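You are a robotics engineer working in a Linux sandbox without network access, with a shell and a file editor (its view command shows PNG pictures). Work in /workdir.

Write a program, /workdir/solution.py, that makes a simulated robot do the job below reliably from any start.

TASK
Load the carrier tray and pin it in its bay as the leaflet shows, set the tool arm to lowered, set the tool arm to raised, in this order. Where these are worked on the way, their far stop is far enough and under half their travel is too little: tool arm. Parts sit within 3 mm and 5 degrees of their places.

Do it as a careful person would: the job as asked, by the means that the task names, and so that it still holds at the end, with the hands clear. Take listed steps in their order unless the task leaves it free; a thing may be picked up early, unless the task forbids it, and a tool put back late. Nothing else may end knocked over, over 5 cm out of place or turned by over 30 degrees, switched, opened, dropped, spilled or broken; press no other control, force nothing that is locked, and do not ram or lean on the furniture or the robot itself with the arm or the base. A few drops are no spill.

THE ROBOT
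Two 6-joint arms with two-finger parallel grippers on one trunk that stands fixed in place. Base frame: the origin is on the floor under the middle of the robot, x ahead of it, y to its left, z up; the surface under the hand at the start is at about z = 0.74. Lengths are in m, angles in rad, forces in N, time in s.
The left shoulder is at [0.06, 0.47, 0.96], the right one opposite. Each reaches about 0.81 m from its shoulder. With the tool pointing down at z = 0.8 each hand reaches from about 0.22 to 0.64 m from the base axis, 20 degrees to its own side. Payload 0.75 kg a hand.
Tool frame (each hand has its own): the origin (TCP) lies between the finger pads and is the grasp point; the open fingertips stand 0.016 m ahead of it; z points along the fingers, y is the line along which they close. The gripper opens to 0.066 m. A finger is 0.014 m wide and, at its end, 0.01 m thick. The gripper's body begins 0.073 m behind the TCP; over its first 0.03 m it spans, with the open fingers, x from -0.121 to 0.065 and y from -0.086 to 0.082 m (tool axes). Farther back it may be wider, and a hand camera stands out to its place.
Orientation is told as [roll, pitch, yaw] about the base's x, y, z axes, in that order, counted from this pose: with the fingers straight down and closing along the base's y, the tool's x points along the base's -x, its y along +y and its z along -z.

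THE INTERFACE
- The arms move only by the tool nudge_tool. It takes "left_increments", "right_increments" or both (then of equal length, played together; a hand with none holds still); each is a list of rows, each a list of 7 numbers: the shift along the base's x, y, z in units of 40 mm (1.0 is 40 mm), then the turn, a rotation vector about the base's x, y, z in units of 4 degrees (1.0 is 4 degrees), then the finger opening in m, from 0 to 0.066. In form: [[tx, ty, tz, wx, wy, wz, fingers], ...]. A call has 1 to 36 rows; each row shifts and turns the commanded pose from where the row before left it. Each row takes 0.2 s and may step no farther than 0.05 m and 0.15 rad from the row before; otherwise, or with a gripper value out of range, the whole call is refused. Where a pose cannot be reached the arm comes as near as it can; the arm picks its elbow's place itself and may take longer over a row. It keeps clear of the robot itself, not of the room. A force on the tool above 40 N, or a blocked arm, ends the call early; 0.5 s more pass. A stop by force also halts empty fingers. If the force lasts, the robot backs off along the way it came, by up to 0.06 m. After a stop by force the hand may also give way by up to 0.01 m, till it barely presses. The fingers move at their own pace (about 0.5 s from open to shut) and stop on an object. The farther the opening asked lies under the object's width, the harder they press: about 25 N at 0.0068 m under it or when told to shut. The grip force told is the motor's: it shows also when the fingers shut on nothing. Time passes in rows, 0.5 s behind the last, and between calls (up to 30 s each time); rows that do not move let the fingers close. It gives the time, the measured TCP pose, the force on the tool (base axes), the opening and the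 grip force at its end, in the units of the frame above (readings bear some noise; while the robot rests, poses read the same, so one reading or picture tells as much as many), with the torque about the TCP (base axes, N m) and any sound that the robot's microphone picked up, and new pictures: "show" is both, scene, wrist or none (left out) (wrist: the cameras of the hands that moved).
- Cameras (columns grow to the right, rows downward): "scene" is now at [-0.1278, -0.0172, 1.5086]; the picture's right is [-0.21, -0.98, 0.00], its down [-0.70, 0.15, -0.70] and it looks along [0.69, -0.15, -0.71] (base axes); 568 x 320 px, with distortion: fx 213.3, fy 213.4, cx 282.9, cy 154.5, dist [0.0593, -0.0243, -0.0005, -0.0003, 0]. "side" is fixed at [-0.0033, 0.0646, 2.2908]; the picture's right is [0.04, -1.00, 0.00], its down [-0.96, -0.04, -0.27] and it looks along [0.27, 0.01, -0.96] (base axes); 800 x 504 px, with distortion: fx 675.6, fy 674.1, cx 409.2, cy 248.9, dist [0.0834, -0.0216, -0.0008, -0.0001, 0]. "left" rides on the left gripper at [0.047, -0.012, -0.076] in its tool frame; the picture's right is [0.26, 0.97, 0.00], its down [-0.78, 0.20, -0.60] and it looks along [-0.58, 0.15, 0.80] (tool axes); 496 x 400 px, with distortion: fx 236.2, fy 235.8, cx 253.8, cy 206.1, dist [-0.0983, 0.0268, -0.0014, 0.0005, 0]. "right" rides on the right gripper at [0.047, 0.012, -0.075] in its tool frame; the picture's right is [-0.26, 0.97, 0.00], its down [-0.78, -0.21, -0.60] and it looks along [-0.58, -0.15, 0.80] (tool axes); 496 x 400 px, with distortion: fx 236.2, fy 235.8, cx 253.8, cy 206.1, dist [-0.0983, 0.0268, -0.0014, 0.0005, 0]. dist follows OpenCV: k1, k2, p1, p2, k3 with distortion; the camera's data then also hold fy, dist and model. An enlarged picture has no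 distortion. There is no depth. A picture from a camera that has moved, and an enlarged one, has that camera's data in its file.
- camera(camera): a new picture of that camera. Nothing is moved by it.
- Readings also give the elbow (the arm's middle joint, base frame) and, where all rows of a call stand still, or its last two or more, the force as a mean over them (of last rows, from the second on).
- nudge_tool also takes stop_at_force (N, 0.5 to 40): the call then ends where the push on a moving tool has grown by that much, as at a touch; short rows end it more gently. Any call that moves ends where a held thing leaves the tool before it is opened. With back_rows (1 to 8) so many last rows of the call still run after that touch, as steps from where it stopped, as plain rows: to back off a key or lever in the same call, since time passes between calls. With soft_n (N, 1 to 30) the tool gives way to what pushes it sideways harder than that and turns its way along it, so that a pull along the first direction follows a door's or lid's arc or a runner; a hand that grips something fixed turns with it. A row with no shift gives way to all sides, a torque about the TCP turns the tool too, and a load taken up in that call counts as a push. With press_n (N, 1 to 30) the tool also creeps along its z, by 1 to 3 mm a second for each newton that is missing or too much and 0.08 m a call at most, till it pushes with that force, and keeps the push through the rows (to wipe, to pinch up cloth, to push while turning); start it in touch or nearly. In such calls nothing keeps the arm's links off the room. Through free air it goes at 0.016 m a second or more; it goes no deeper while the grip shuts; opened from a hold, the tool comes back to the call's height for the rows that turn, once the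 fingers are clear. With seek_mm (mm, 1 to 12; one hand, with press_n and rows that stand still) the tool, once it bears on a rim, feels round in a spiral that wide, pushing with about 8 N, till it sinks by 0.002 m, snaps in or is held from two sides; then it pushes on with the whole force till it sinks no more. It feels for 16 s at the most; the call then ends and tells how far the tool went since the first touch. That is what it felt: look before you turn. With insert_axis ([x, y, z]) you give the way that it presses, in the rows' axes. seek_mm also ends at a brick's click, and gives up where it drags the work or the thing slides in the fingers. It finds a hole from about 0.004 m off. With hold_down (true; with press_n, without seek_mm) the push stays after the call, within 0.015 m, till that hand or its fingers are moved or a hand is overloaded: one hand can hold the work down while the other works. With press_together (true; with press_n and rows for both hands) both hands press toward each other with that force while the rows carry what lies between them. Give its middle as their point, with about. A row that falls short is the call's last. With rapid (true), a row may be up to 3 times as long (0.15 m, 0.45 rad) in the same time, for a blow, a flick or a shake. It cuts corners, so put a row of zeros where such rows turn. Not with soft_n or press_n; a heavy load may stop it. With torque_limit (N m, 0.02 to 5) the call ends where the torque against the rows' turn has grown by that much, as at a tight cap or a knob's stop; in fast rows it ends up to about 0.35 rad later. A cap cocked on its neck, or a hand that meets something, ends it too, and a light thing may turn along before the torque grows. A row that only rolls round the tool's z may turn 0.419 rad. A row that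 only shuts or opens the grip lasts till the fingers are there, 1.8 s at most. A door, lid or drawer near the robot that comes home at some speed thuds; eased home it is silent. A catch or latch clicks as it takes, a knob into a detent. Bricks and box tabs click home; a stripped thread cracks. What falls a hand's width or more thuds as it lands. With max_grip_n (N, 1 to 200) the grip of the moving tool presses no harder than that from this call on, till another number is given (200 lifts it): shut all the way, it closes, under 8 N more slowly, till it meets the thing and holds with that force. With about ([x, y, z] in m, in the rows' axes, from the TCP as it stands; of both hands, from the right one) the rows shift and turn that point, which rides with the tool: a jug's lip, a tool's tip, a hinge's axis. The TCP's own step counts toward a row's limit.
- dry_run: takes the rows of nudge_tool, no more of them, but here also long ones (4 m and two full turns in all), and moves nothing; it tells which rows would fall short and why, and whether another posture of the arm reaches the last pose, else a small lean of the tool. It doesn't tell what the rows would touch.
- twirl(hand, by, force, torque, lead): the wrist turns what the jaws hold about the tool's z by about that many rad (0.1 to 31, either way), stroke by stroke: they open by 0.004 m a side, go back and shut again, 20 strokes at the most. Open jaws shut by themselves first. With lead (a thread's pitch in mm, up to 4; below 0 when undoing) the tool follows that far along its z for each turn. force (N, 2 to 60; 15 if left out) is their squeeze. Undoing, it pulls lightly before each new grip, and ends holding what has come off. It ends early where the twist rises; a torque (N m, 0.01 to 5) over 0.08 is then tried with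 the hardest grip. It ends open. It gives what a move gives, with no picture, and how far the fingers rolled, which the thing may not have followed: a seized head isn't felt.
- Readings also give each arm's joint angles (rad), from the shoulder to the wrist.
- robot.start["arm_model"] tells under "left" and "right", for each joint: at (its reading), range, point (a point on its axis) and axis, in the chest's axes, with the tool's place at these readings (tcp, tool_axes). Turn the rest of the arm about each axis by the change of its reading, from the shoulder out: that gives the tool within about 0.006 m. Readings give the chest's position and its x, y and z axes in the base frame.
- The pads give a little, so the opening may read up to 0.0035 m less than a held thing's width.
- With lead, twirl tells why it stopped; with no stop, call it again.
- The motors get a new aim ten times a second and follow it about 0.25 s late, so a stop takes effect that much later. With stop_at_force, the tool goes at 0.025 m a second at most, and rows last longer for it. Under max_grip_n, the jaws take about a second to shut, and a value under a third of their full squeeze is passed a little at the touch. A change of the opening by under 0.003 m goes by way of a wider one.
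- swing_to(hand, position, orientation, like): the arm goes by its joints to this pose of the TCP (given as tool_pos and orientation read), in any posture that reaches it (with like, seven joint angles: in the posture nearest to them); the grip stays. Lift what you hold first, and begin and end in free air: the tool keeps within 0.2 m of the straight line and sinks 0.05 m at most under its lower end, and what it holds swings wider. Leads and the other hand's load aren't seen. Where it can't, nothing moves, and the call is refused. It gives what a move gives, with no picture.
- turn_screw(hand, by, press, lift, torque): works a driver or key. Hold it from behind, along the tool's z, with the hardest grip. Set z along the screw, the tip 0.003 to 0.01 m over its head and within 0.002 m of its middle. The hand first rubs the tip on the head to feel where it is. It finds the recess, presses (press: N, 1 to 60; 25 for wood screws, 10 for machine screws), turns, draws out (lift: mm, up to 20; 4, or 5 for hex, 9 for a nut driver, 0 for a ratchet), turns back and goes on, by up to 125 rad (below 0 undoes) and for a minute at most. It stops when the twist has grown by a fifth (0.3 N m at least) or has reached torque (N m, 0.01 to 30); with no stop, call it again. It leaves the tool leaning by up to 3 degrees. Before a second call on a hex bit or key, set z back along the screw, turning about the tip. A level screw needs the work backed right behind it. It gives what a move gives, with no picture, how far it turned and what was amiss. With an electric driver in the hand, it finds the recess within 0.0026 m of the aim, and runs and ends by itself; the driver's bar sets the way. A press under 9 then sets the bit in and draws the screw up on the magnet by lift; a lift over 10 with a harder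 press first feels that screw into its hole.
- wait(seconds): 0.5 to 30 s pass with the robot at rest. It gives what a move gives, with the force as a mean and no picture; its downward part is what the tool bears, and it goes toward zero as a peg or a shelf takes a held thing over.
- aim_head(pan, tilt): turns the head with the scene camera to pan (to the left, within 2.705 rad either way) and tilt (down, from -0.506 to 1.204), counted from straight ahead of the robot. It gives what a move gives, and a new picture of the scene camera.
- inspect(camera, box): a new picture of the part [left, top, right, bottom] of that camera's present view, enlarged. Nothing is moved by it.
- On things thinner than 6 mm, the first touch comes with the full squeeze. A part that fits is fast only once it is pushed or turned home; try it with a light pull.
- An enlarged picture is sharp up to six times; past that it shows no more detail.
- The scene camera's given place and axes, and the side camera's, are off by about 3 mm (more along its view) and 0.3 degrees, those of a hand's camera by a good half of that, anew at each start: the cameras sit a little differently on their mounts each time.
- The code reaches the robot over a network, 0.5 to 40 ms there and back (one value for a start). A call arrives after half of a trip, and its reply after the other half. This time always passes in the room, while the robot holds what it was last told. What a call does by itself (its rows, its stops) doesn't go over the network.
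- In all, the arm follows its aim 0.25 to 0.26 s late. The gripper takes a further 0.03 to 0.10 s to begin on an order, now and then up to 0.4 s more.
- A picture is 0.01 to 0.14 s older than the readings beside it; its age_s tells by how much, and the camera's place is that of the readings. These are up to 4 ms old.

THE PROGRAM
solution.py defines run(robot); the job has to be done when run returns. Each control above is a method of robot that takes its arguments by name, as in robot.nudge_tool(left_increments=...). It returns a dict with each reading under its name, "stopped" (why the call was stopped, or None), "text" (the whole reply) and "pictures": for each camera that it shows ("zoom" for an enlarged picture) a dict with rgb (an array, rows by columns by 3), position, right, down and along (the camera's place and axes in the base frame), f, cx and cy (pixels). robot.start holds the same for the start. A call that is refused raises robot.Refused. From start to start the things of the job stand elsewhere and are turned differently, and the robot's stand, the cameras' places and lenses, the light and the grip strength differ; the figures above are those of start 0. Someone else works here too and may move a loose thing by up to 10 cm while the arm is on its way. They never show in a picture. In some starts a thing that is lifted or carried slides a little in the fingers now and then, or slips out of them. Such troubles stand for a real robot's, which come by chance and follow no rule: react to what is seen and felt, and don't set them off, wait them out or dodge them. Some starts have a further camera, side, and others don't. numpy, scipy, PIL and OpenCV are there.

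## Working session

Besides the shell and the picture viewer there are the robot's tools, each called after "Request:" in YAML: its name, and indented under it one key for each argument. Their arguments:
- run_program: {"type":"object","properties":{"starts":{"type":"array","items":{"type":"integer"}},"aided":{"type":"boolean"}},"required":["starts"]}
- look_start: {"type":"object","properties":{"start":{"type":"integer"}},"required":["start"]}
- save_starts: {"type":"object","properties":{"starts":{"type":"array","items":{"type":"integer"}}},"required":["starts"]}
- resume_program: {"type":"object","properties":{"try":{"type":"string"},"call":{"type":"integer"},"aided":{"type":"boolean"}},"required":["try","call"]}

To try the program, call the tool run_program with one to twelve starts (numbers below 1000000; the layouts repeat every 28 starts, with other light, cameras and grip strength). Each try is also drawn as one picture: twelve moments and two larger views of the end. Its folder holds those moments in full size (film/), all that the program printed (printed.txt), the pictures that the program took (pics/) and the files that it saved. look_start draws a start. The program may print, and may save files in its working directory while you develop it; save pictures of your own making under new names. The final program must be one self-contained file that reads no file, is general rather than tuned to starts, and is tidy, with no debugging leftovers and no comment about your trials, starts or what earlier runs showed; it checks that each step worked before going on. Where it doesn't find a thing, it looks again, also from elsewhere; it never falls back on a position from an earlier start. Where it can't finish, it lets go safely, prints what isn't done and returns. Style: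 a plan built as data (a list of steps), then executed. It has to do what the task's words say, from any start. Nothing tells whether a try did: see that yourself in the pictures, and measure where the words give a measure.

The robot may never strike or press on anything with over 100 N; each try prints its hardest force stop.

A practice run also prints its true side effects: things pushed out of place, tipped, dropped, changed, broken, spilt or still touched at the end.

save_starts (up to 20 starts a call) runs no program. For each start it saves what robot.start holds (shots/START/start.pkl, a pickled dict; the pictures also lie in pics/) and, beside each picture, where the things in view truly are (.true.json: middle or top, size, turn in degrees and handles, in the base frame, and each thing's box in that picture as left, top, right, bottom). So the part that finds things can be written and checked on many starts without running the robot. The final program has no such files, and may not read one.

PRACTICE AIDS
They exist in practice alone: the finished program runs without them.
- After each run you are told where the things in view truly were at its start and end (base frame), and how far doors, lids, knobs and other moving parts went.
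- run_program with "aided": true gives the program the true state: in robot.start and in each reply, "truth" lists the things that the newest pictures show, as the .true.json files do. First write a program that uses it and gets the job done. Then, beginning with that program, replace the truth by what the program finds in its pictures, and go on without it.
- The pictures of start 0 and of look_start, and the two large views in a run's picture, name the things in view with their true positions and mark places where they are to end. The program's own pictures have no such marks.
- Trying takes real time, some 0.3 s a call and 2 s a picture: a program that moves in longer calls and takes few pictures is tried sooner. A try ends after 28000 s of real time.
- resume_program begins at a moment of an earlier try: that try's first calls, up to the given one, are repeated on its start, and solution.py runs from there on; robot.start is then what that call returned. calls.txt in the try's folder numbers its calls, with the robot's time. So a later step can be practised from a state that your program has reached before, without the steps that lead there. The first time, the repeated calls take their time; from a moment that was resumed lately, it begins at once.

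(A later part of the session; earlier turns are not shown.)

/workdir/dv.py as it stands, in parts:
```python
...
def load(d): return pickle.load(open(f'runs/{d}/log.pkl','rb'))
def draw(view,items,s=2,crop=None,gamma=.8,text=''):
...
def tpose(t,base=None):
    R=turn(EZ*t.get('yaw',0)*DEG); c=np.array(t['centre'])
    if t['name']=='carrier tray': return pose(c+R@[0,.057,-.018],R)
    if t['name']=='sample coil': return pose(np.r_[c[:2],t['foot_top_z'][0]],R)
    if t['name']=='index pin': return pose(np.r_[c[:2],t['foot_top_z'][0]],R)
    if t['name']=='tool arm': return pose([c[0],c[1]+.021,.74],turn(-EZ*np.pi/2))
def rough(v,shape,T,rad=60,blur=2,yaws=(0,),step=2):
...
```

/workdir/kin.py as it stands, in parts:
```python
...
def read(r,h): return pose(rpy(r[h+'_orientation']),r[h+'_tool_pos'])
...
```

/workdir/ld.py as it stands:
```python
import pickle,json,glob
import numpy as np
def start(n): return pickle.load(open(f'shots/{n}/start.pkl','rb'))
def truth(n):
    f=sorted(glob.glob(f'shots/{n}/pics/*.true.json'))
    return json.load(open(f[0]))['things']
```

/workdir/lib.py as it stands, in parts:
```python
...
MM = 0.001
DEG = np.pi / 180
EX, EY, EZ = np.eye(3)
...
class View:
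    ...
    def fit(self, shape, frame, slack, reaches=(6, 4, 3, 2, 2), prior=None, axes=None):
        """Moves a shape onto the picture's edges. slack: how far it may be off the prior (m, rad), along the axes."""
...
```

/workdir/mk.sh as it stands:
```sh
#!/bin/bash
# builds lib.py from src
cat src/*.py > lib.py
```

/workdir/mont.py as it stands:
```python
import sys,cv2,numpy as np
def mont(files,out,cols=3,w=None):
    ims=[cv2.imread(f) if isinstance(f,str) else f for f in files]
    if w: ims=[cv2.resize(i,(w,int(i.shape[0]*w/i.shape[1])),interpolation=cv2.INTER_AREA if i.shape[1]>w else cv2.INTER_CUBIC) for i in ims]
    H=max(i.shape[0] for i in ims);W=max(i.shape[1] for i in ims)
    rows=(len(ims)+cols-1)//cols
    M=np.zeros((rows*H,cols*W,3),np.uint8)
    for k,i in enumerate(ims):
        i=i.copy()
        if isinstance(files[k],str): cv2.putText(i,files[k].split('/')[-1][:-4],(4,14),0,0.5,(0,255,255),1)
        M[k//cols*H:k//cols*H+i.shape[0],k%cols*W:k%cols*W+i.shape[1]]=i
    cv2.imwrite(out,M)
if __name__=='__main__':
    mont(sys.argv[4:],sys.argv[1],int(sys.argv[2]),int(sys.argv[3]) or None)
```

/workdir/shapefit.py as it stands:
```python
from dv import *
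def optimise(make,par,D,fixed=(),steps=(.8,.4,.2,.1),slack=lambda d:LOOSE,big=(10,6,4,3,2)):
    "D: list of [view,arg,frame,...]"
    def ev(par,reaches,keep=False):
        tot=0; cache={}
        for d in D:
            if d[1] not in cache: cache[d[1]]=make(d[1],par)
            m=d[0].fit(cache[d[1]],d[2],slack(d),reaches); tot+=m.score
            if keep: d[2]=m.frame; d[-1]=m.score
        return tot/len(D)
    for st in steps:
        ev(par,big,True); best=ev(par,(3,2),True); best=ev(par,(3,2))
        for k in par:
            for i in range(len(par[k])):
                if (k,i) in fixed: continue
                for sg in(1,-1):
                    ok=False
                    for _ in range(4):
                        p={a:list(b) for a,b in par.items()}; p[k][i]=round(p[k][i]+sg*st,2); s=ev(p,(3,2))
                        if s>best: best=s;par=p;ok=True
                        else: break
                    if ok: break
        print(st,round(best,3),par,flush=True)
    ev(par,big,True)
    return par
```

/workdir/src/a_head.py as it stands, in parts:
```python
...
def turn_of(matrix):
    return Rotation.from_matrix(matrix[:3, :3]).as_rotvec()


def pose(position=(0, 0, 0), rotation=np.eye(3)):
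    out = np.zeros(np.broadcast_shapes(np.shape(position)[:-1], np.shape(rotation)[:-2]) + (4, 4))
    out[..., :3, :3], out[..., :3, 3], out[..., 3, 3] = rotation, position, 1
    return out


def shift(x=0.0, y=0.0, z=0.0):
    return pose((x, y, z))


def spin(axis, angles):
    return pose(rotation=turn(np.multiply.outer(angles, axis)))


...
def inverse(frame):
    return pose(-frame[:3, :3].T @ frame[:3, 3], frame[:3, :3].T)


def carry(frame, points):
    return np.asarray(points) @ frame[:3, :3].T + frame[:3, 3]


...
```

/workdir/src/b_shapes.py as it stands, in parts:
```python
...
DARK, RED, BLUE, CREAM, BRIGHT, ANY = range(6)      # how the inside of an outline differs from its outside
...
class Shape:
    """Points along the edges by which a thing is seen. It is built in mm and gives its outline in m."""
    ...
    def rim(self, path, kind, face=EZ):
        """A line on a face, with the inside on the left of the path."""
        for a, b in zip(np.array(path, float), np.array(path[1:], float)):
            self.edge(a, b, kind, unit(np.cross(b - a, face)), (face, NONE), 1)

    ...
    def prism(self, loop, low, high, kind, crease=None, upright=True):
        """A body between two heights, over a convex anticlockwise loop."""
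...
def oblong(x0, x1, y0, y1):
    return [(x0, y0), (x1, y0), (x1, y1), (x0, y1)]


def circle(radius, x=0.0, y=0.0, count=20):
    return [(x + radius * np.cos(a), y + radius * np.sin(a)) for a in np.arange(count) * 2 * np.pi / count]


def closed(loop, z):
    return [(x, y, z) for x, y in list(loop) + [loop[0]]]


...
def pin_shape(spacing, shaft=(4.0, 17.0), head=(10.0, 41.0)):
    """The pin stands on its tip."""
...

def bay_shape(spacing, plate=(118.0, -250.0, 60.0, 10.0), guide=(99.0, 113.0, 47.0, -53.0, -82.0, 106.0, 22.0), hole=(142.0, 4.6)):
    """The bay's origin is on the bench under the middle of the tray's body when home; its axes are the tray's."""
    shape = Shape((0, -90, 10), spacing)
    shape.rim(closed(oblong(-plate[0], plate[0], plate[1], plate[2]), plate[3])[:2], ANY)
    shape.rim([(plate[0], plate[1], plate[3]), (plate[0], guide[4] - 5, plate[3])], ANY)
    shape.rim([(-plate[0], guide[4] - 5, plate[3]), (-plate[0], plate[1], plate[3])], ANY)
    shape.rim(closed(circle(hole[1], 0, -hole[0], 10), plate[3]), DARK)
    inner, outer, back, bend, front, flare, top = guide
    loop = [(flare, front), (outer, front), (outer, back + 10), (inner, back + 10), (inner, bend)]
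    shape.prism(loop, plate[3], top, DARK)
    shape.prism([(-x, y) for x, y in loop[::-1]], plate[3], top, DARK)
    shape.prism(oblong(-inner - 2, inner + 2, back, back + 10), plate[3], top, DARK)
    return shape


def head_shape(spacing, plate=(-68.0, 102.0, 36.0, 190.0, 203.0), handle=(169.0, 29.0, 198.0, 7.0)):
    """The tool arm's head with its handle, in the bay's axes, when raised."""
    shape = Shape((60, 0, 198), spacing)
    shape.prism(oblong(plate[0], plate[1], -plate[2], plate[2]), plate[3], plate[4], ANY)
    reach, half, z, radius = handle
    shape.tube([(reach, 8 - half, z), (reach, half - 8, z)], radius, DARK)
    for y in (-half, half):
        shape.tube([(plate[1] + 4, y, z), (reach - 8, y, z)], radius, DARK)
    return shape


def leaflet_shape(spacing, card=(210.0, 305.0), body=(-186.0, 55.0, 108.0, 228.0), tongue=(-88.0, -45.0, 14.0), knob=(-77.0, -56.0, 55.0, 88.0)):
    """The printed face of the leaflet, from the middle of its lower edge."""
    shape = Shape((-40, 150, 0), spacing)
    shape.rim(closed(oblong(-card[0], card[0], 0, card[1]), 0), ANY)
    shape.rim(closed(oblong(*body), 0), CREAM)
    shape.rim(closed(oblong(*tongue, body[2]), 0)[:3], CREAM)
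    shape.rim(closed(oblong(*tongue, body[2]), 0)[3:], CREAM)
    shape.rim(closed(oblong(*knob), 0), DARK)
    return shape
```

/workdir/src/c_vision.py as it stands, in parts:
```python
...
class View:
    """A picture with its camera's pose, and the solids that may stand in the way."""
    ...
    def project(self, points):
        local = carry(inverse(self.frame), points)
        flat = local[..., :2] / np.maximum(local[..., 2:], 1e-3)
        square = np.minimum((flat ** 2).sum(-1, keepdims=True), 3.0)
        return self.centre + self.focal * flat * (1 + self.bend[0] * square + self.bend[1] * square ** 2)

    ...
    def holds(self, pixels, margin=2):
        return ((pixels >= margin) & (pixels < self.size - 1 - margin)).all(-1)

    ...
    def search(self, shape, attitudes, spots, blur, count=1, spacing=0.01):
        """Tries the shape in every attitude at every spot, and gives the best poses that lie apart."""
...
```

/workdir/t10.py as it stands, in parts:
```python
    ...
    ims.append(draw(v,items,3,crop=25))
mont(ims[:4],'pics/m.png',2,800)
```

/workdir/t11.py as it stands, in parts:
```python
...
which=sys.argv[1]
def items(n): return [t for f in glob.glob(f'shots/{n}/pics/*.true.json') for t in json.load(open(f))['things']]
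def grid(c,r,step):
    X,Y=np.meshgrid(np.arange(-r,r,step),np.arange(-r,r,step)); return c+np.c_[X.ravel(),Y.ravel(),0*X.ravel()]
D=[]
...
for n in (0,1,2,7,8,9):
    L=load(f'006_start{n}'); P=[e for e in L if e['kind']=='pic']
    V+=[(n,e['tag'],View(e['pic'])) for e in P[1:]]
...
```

View /workdir/pics/bay.png

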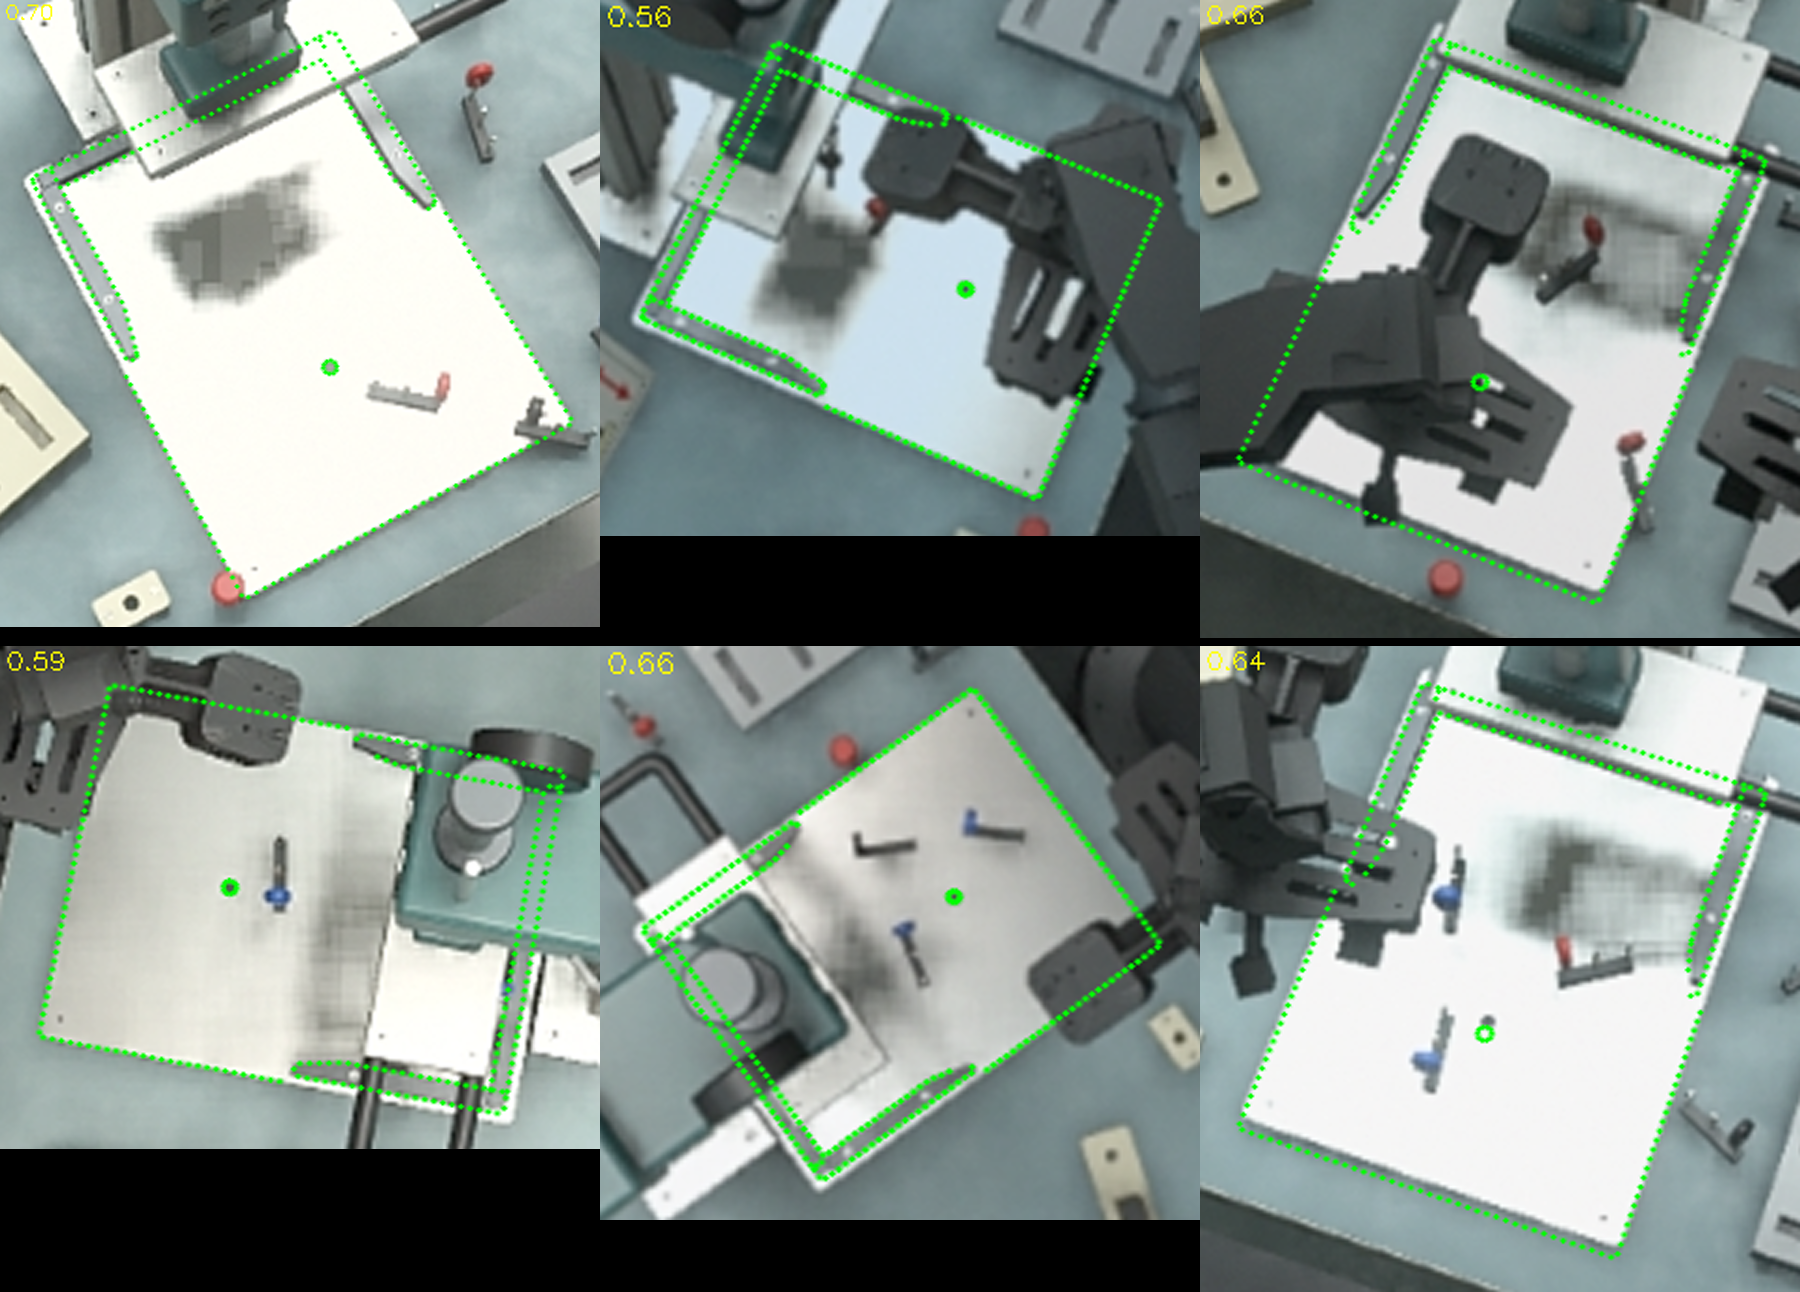

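View /workdir/pics/head.png

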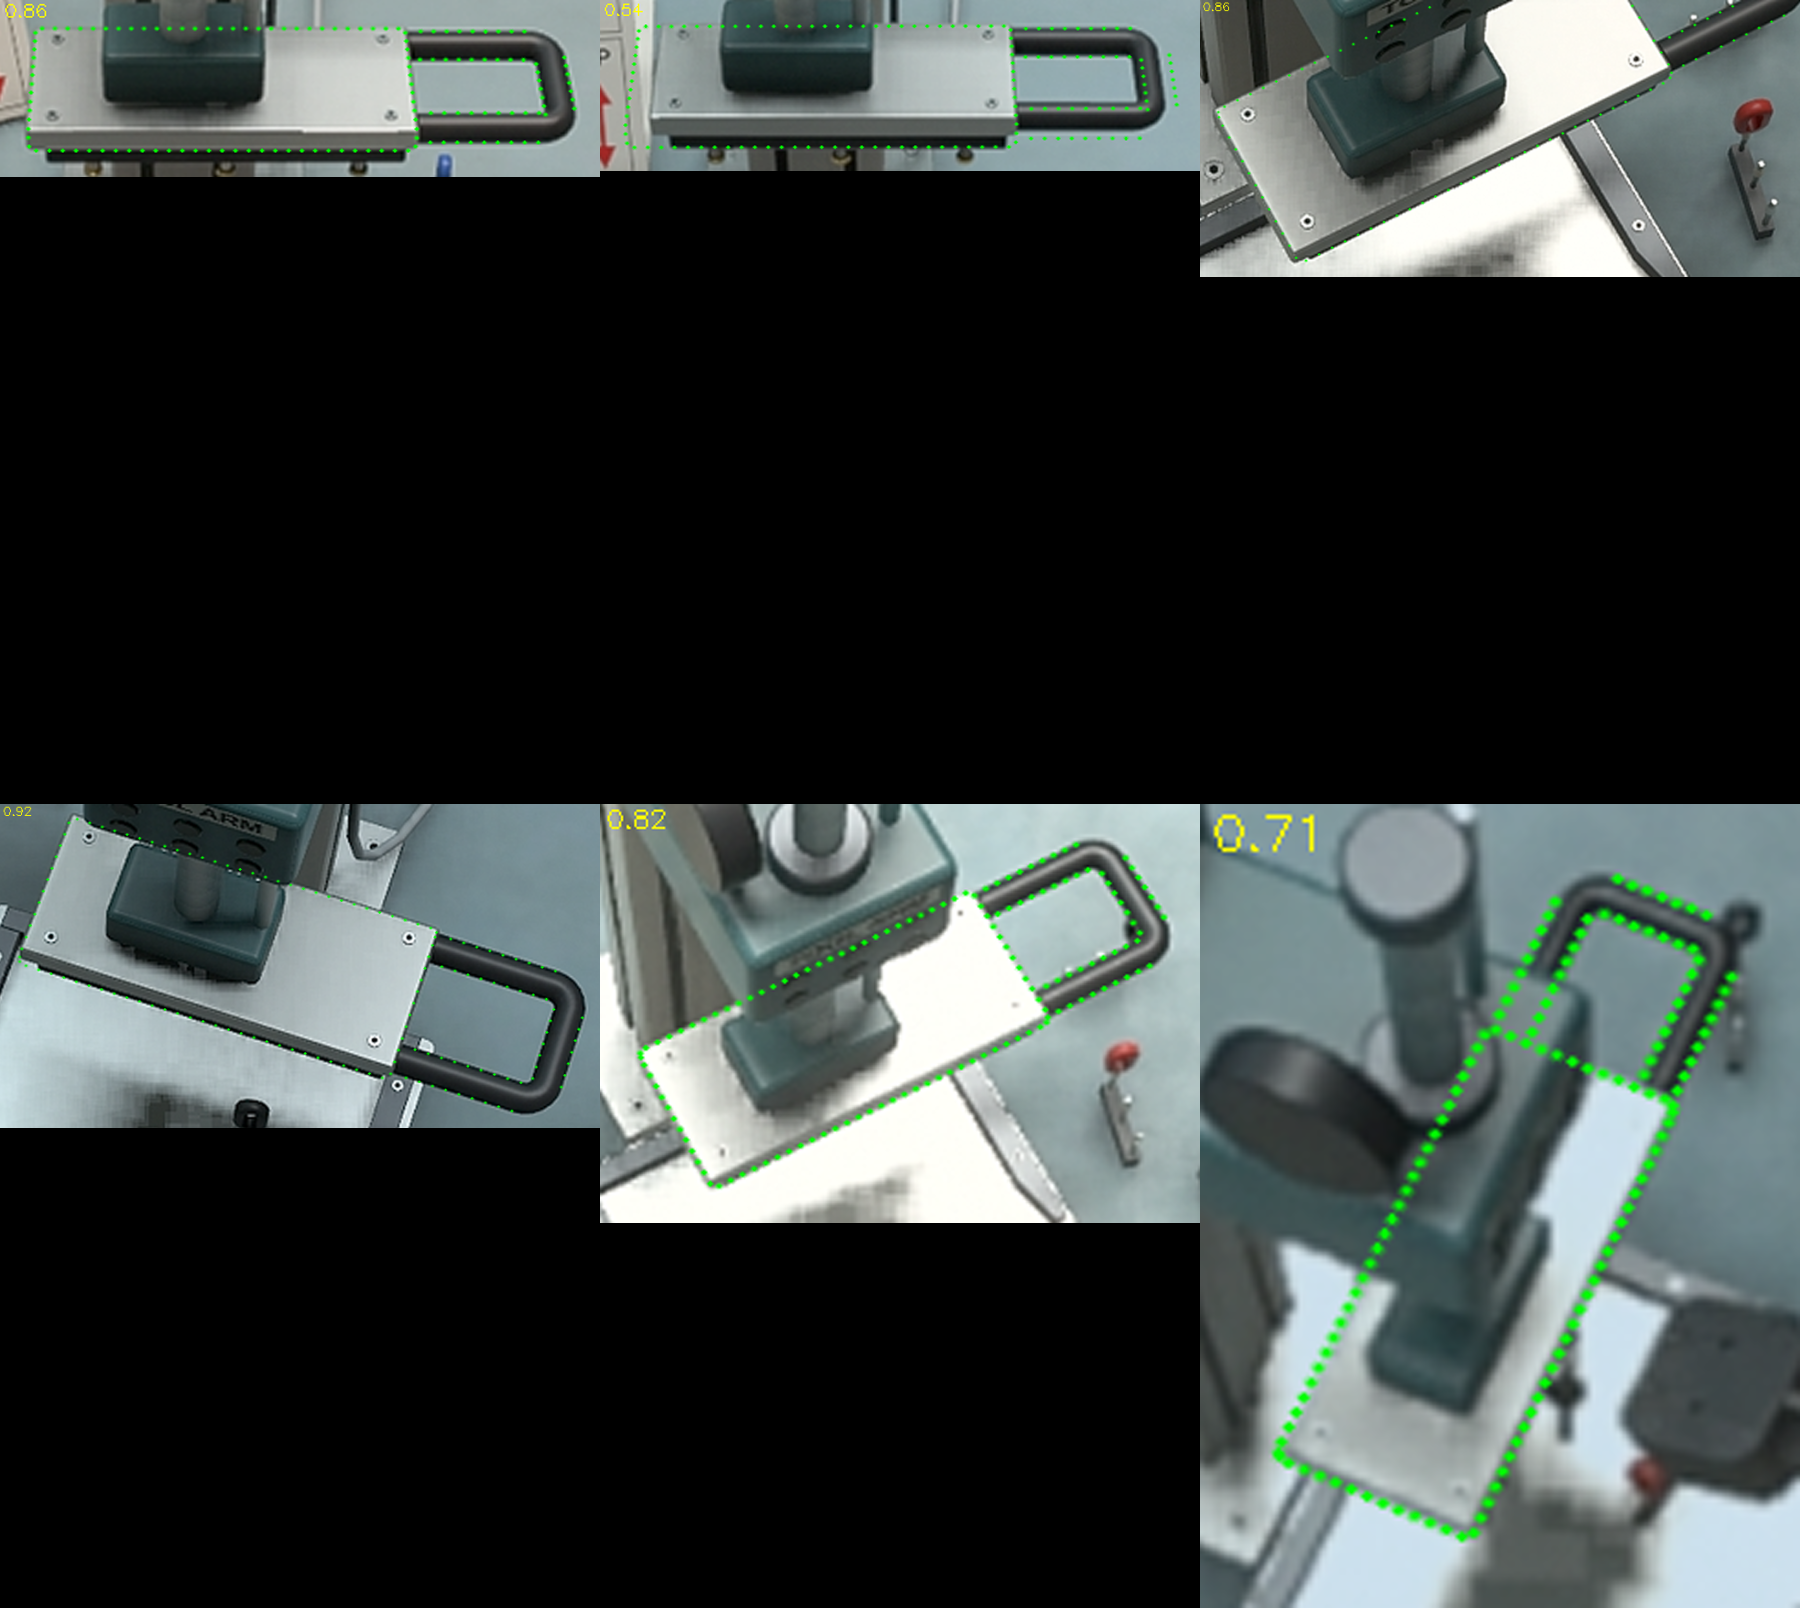

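```bash
cd /workdir; cat > t9.py <<'E'
from dv import *
import glob,json
def items(n): return [t for f in glob.glob(f'shots/{n}/pics/*.true.json') for t in json.load(open(f))['things']]
ims=[]
for n in (7,9):
    P=[e for e in load(f'006_start{n}') if e['kind']=='pic']; B=tpose([t for t in items(n) if t['name']=='tool arm'][0])
    v=min([View(e['pic']) for e in P[1:7]],key=lambda v:np.linalg.norm(v.project(carry(B,[.25,-.16,0]))-v.size/2))
    X,Y=np.meshgrid(np.arange(160,340,.25),np.arange(-70,-250,-.25)); uv=v.project(carry(B,np.stack([X,Y,0*X+14],-1)*MM)).astype(np.float32)
    im=cv2.remap(v.rgb[...,::-1].copy(),uv,None,cv2.INTER_CUBIC); o=im.copy()
    for x in range(160,340,20): cv2.line(o,((x-160)*4,0),((x-160)*4,900),(255,0,255)); cv2.putText(im,str(x),((x-160)*4,10),0,.45,(0,0,255))
    for y in range(-240,-70,20): cv2.line(o,(0,(-70-y)*4),(1000,(-70-y)*4),(255,0,255)); cv2.putText(im,str(y),(0,(-70-y)*4),0,.45,(0,0,255))
    ims.append(cv2.addWeighted(im,.8,o,.2,0))
mont(ims,'pics/m.png',2,720)
E
rm -f pics/m.png; python t9.py
```

```text
(no output)
```

View /workdir/pics/m.png

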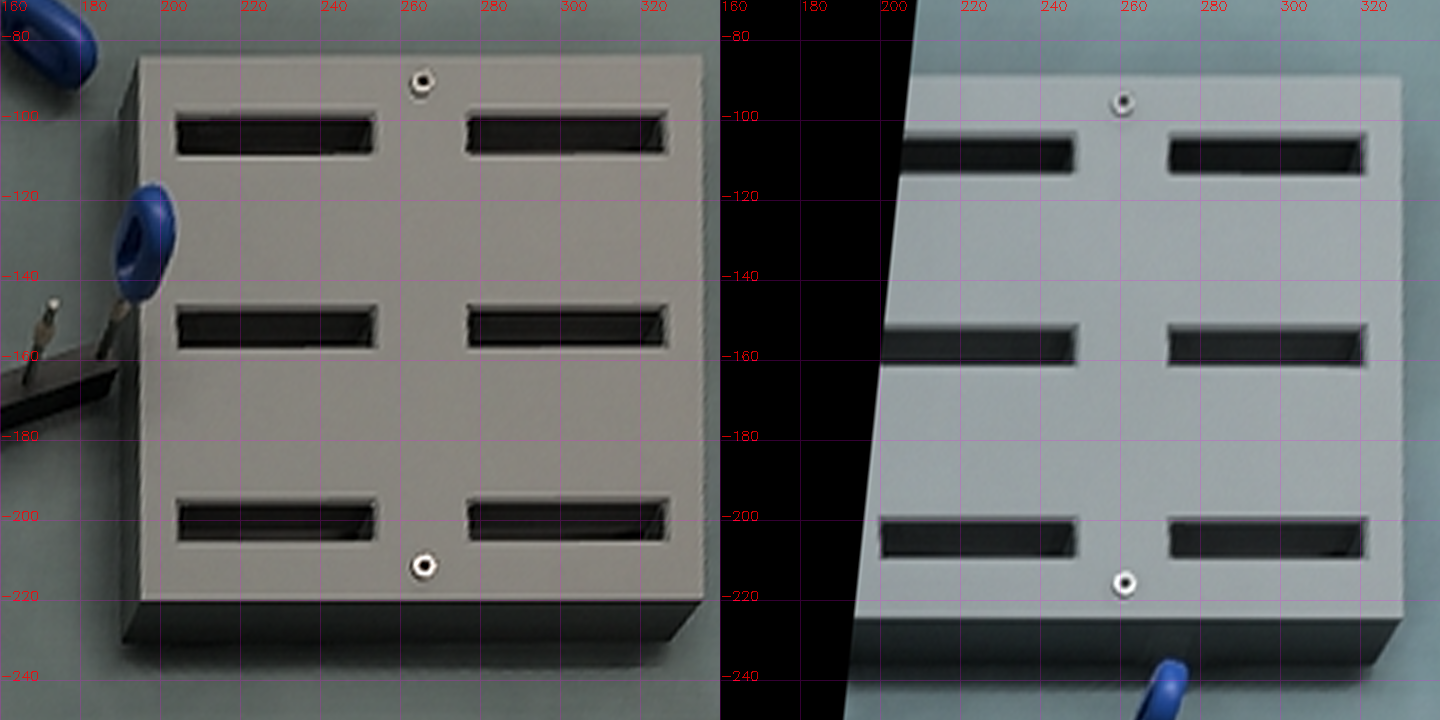

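```bash
cd /workdir; python - <<'E'
s=open('src/b_shapes.py').read()
s=s.replace("card=(210.0, 305.0), body=(-186.0, 55.0, 108.0, 228.0), tongue=(-88.0, -45.0, 14.0), knob=(-77.0, -56.0, 55.0, 88.0)","card=(210.0, 306.0), body=(-185.6, 54.6, 107.2, 228.0), tongue=(-88.8, -46.5, 15.6), knob=(-77.8, -57.5, 56.8, 89.5)")
s=s.replace("plate=(-68.0, 102.0, 36.0, 190.0, 203.0), handle=(169.0, 29.0, 198.0, 7.0)","plate=(-72.0, 102.0, 36.0, 191.0, 202.5), handle=(169.5, 28.6, 198.0, 6.8)")
s=s.replace("plate=(118.0, -250.0, 60.0, 10.0), guide=(99.0, 113.0, 47.0, -53.0, -82.0, 106.0, 22.0)","plate=(119.0, -248.0, 62.0, 10.0), guide=(99.5, 113.0, 47.0, -50.0, -80.0, 106.5, 23.0)")
a=s.index("    shape.rim(closed(oblong(-plate[0], plate[0], plate[1], plate[2]), plate[3])[:2], ANY)"); b=s.index("    shape.rim(closed(circle(hole[1], 0, -hole[0], 10), plate[3]), DARK)")
s=s[:a]+"    shape.prism(oblong(-plate[0], plate[0], plate[1], plate[2]), 0, plate[3], ANY, BRIGHT, upright=False)\n"+s[b:]
s+='''

def rack_shape(spacing, body=(69.5, 67.0, 20.0), slot=(24.1, 4.7), pitch=(36.0, 48.0)):
    """The empty rack beside the bay, from under its middle."""
    shape = Shape((0, 0, 20), spacing)
    shape.prism(oblong(-body[0], body[0], -body[1], body[1]), 0, body[2], ANY, BRIGHT)
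    for x, y in itertools.product((-pitch[0], pitch[0]), (-pitch[1], 0, pitch[1])):
        shape.rim(closed(oblong(x - slot[0], x + slot[0], y - slot[1], y + slot[1]), body[2]), DARK)
    return shape
'''
open('src/b_shapes.py','w').write(s)
E
./mk.sh; cat > t12.py <<'E'
exec(open('t11.py').read().split("if which in")[0])
if which=='rack':
    for n,tag,v in V:
        B=tpose([t for t in items(n) if t['name']=='tool arm'][0])@shift(.26,-.16); sh=rack_shape(5)
        if tag!='tile' or not v.holds(v.project(B[:3,3]),30): continue
        F=v.search(sh,[pose(rotation=B[:3,:3])],grid(B[:3,3],.02,.001),1.5)
        m=v.fit(sh,F[0],[.01,.01,.003,.004,.004,.006]); print(n,tag,round(m.score,2),round(m.seen,2),(inverse(B)@m.frame)[:3,3]*1000)
        if m.seen>.6: D.append([v,0,m.frame,B,0]); v.fit=(lambda v,B:lambda sh,F,sl,re:View.fit(v,sh,F,sl,re,B))(v,B)
    par=optimise(lambda a,p:rack_shape(5,**p),dict(body=[69.5,67,20],slot=[24.1,4.7],pitch=[36,48]),D,fixed=[('pitch',0)],steps=(.8,.4,.2),slack=lambda d:[.02,.02,.02,.003,.003,.004],big=(4,3,2))
    E=np.array([np.r_[(inverse(d[3])@d[2])[:3,3]*1000,turn_of(inverse(d[3])@d[2])/DEG] for d in D]); print(E.mean(0),E.std(0))
else:
    sh=pin_shape(2)
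    for n,tag,v in V:
        t=[t for t in items(n) if t['name']=='index pin'][0]; c=np.array(t['centre'])
        if tag not in('tile','pin') or not v.holds(v.project(c),30) or v.focal[0]>4000: continue
        if t['tilt']>45: att=spin(EZ,np.arange(0,360,10)*DEG)@shift(0,0,.01)@spin(EY,np.pi/2)@shift(0,0,-.028); z=.74+.01*(n==8)
        else: att=[np.eye(4)]; z=t['foot_top_z'][0]
        F=v.search(sh,att,grid(np.r_[c[:2],z],.02,.001),1.5)
        m=v.fit(sh,F[0],[.01,.01,.003,.02,.02,.1]); print(n,tag,round(m.score,2),round(m.seen,2),(carry(m.frame,[0,0,.0205])-c)*1000)
        D.append([v,0,m.frame,0])
    par=optimise(lambda a,p:pin_shape(2,**p),dict(shaft=[4,17],head=[10,41]),D,fixed=[('head',1)],steps=(.8,.4,.2),slack=lambda d:[.01,.01,.001,.005,.005,.05],big=(4,3,2))
    mont([draw(d[0],[(pin_shape(2,**par),d[2])],4,crop=40,text='%.2f'%d[-1]) for d in D[-8:]],f'pics/m.png',4,300)
E
rm -f pics/m.png; timeout 500 python t12.py rack > o1.txt & timeout 500 python t12.py pin > o2.txt; wait; cat o1.txt o2.txt
```

```text
0 tile 0.93 1.0 [-6.61  7.39 -3.82]
1 tile 0.9 1.0 [5.42 1.96 6.19]
2 tile 0.88 1.0 [5.22 0.67 6.62]
7 tile 0.91 1.0 [1.79 1.85 3.4 ]
8 tile 0.87 1.0 [ 1.84 -0.88  7.27]
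9 tile 0.91 0.77 [-1.92 -2.17  1.68]
0.8 0.911 {'body': [69.5, 67.8, 20], 'slot': [24.1, 4.7], 'pitch': [36, 48]}
0.4 0.93 {'body': [69.9, 67.8, 20], 'slot': [24.1, 4.3], 'pitch': [36, 48]}
0.2 0.93 {'body': [70.1, 67.8, 19.8], 'slot': [24.1, 4.3], 'pitch': [36, 48]}
[ 2.98  5.12 -1.72  0.07  0.01 -0.03] [4.22 3.05 4.42 0.06 0.05 0.12]
0 tile 0.76 1.0 [ 1.6   4.14 -0.28]
1 tile 0.74 1.0 [ 2.6  -6.12 -0.4 ]
2 tile 0.72 1.0 [ 2.39 -5.41 -0.02]
7 tile 0.8 1.0 [-1.28 -2.2  -0.23]
8 tile 0.69 1.0 [-0.69 -3.55 -0.16]
9 tile 0.67 1.0 [-5.83 -0.72 -0.28]
1 pin 0.82 1.0 [ 4.27 -5.97 -3.86]
9 pin 0.76 1.0 [-1.77  1.2  -4.91]
0.8 0.79 {'shaft': [3.2, 18.6], 'head': [10, 41]}
0.4 0.801 {'shaft': [3.2, 18.6], 'head': [9.6, 41]}
0.2 0.822 {'shaft': [3.2, 18.0], 'head': [9.6, 41]}
```

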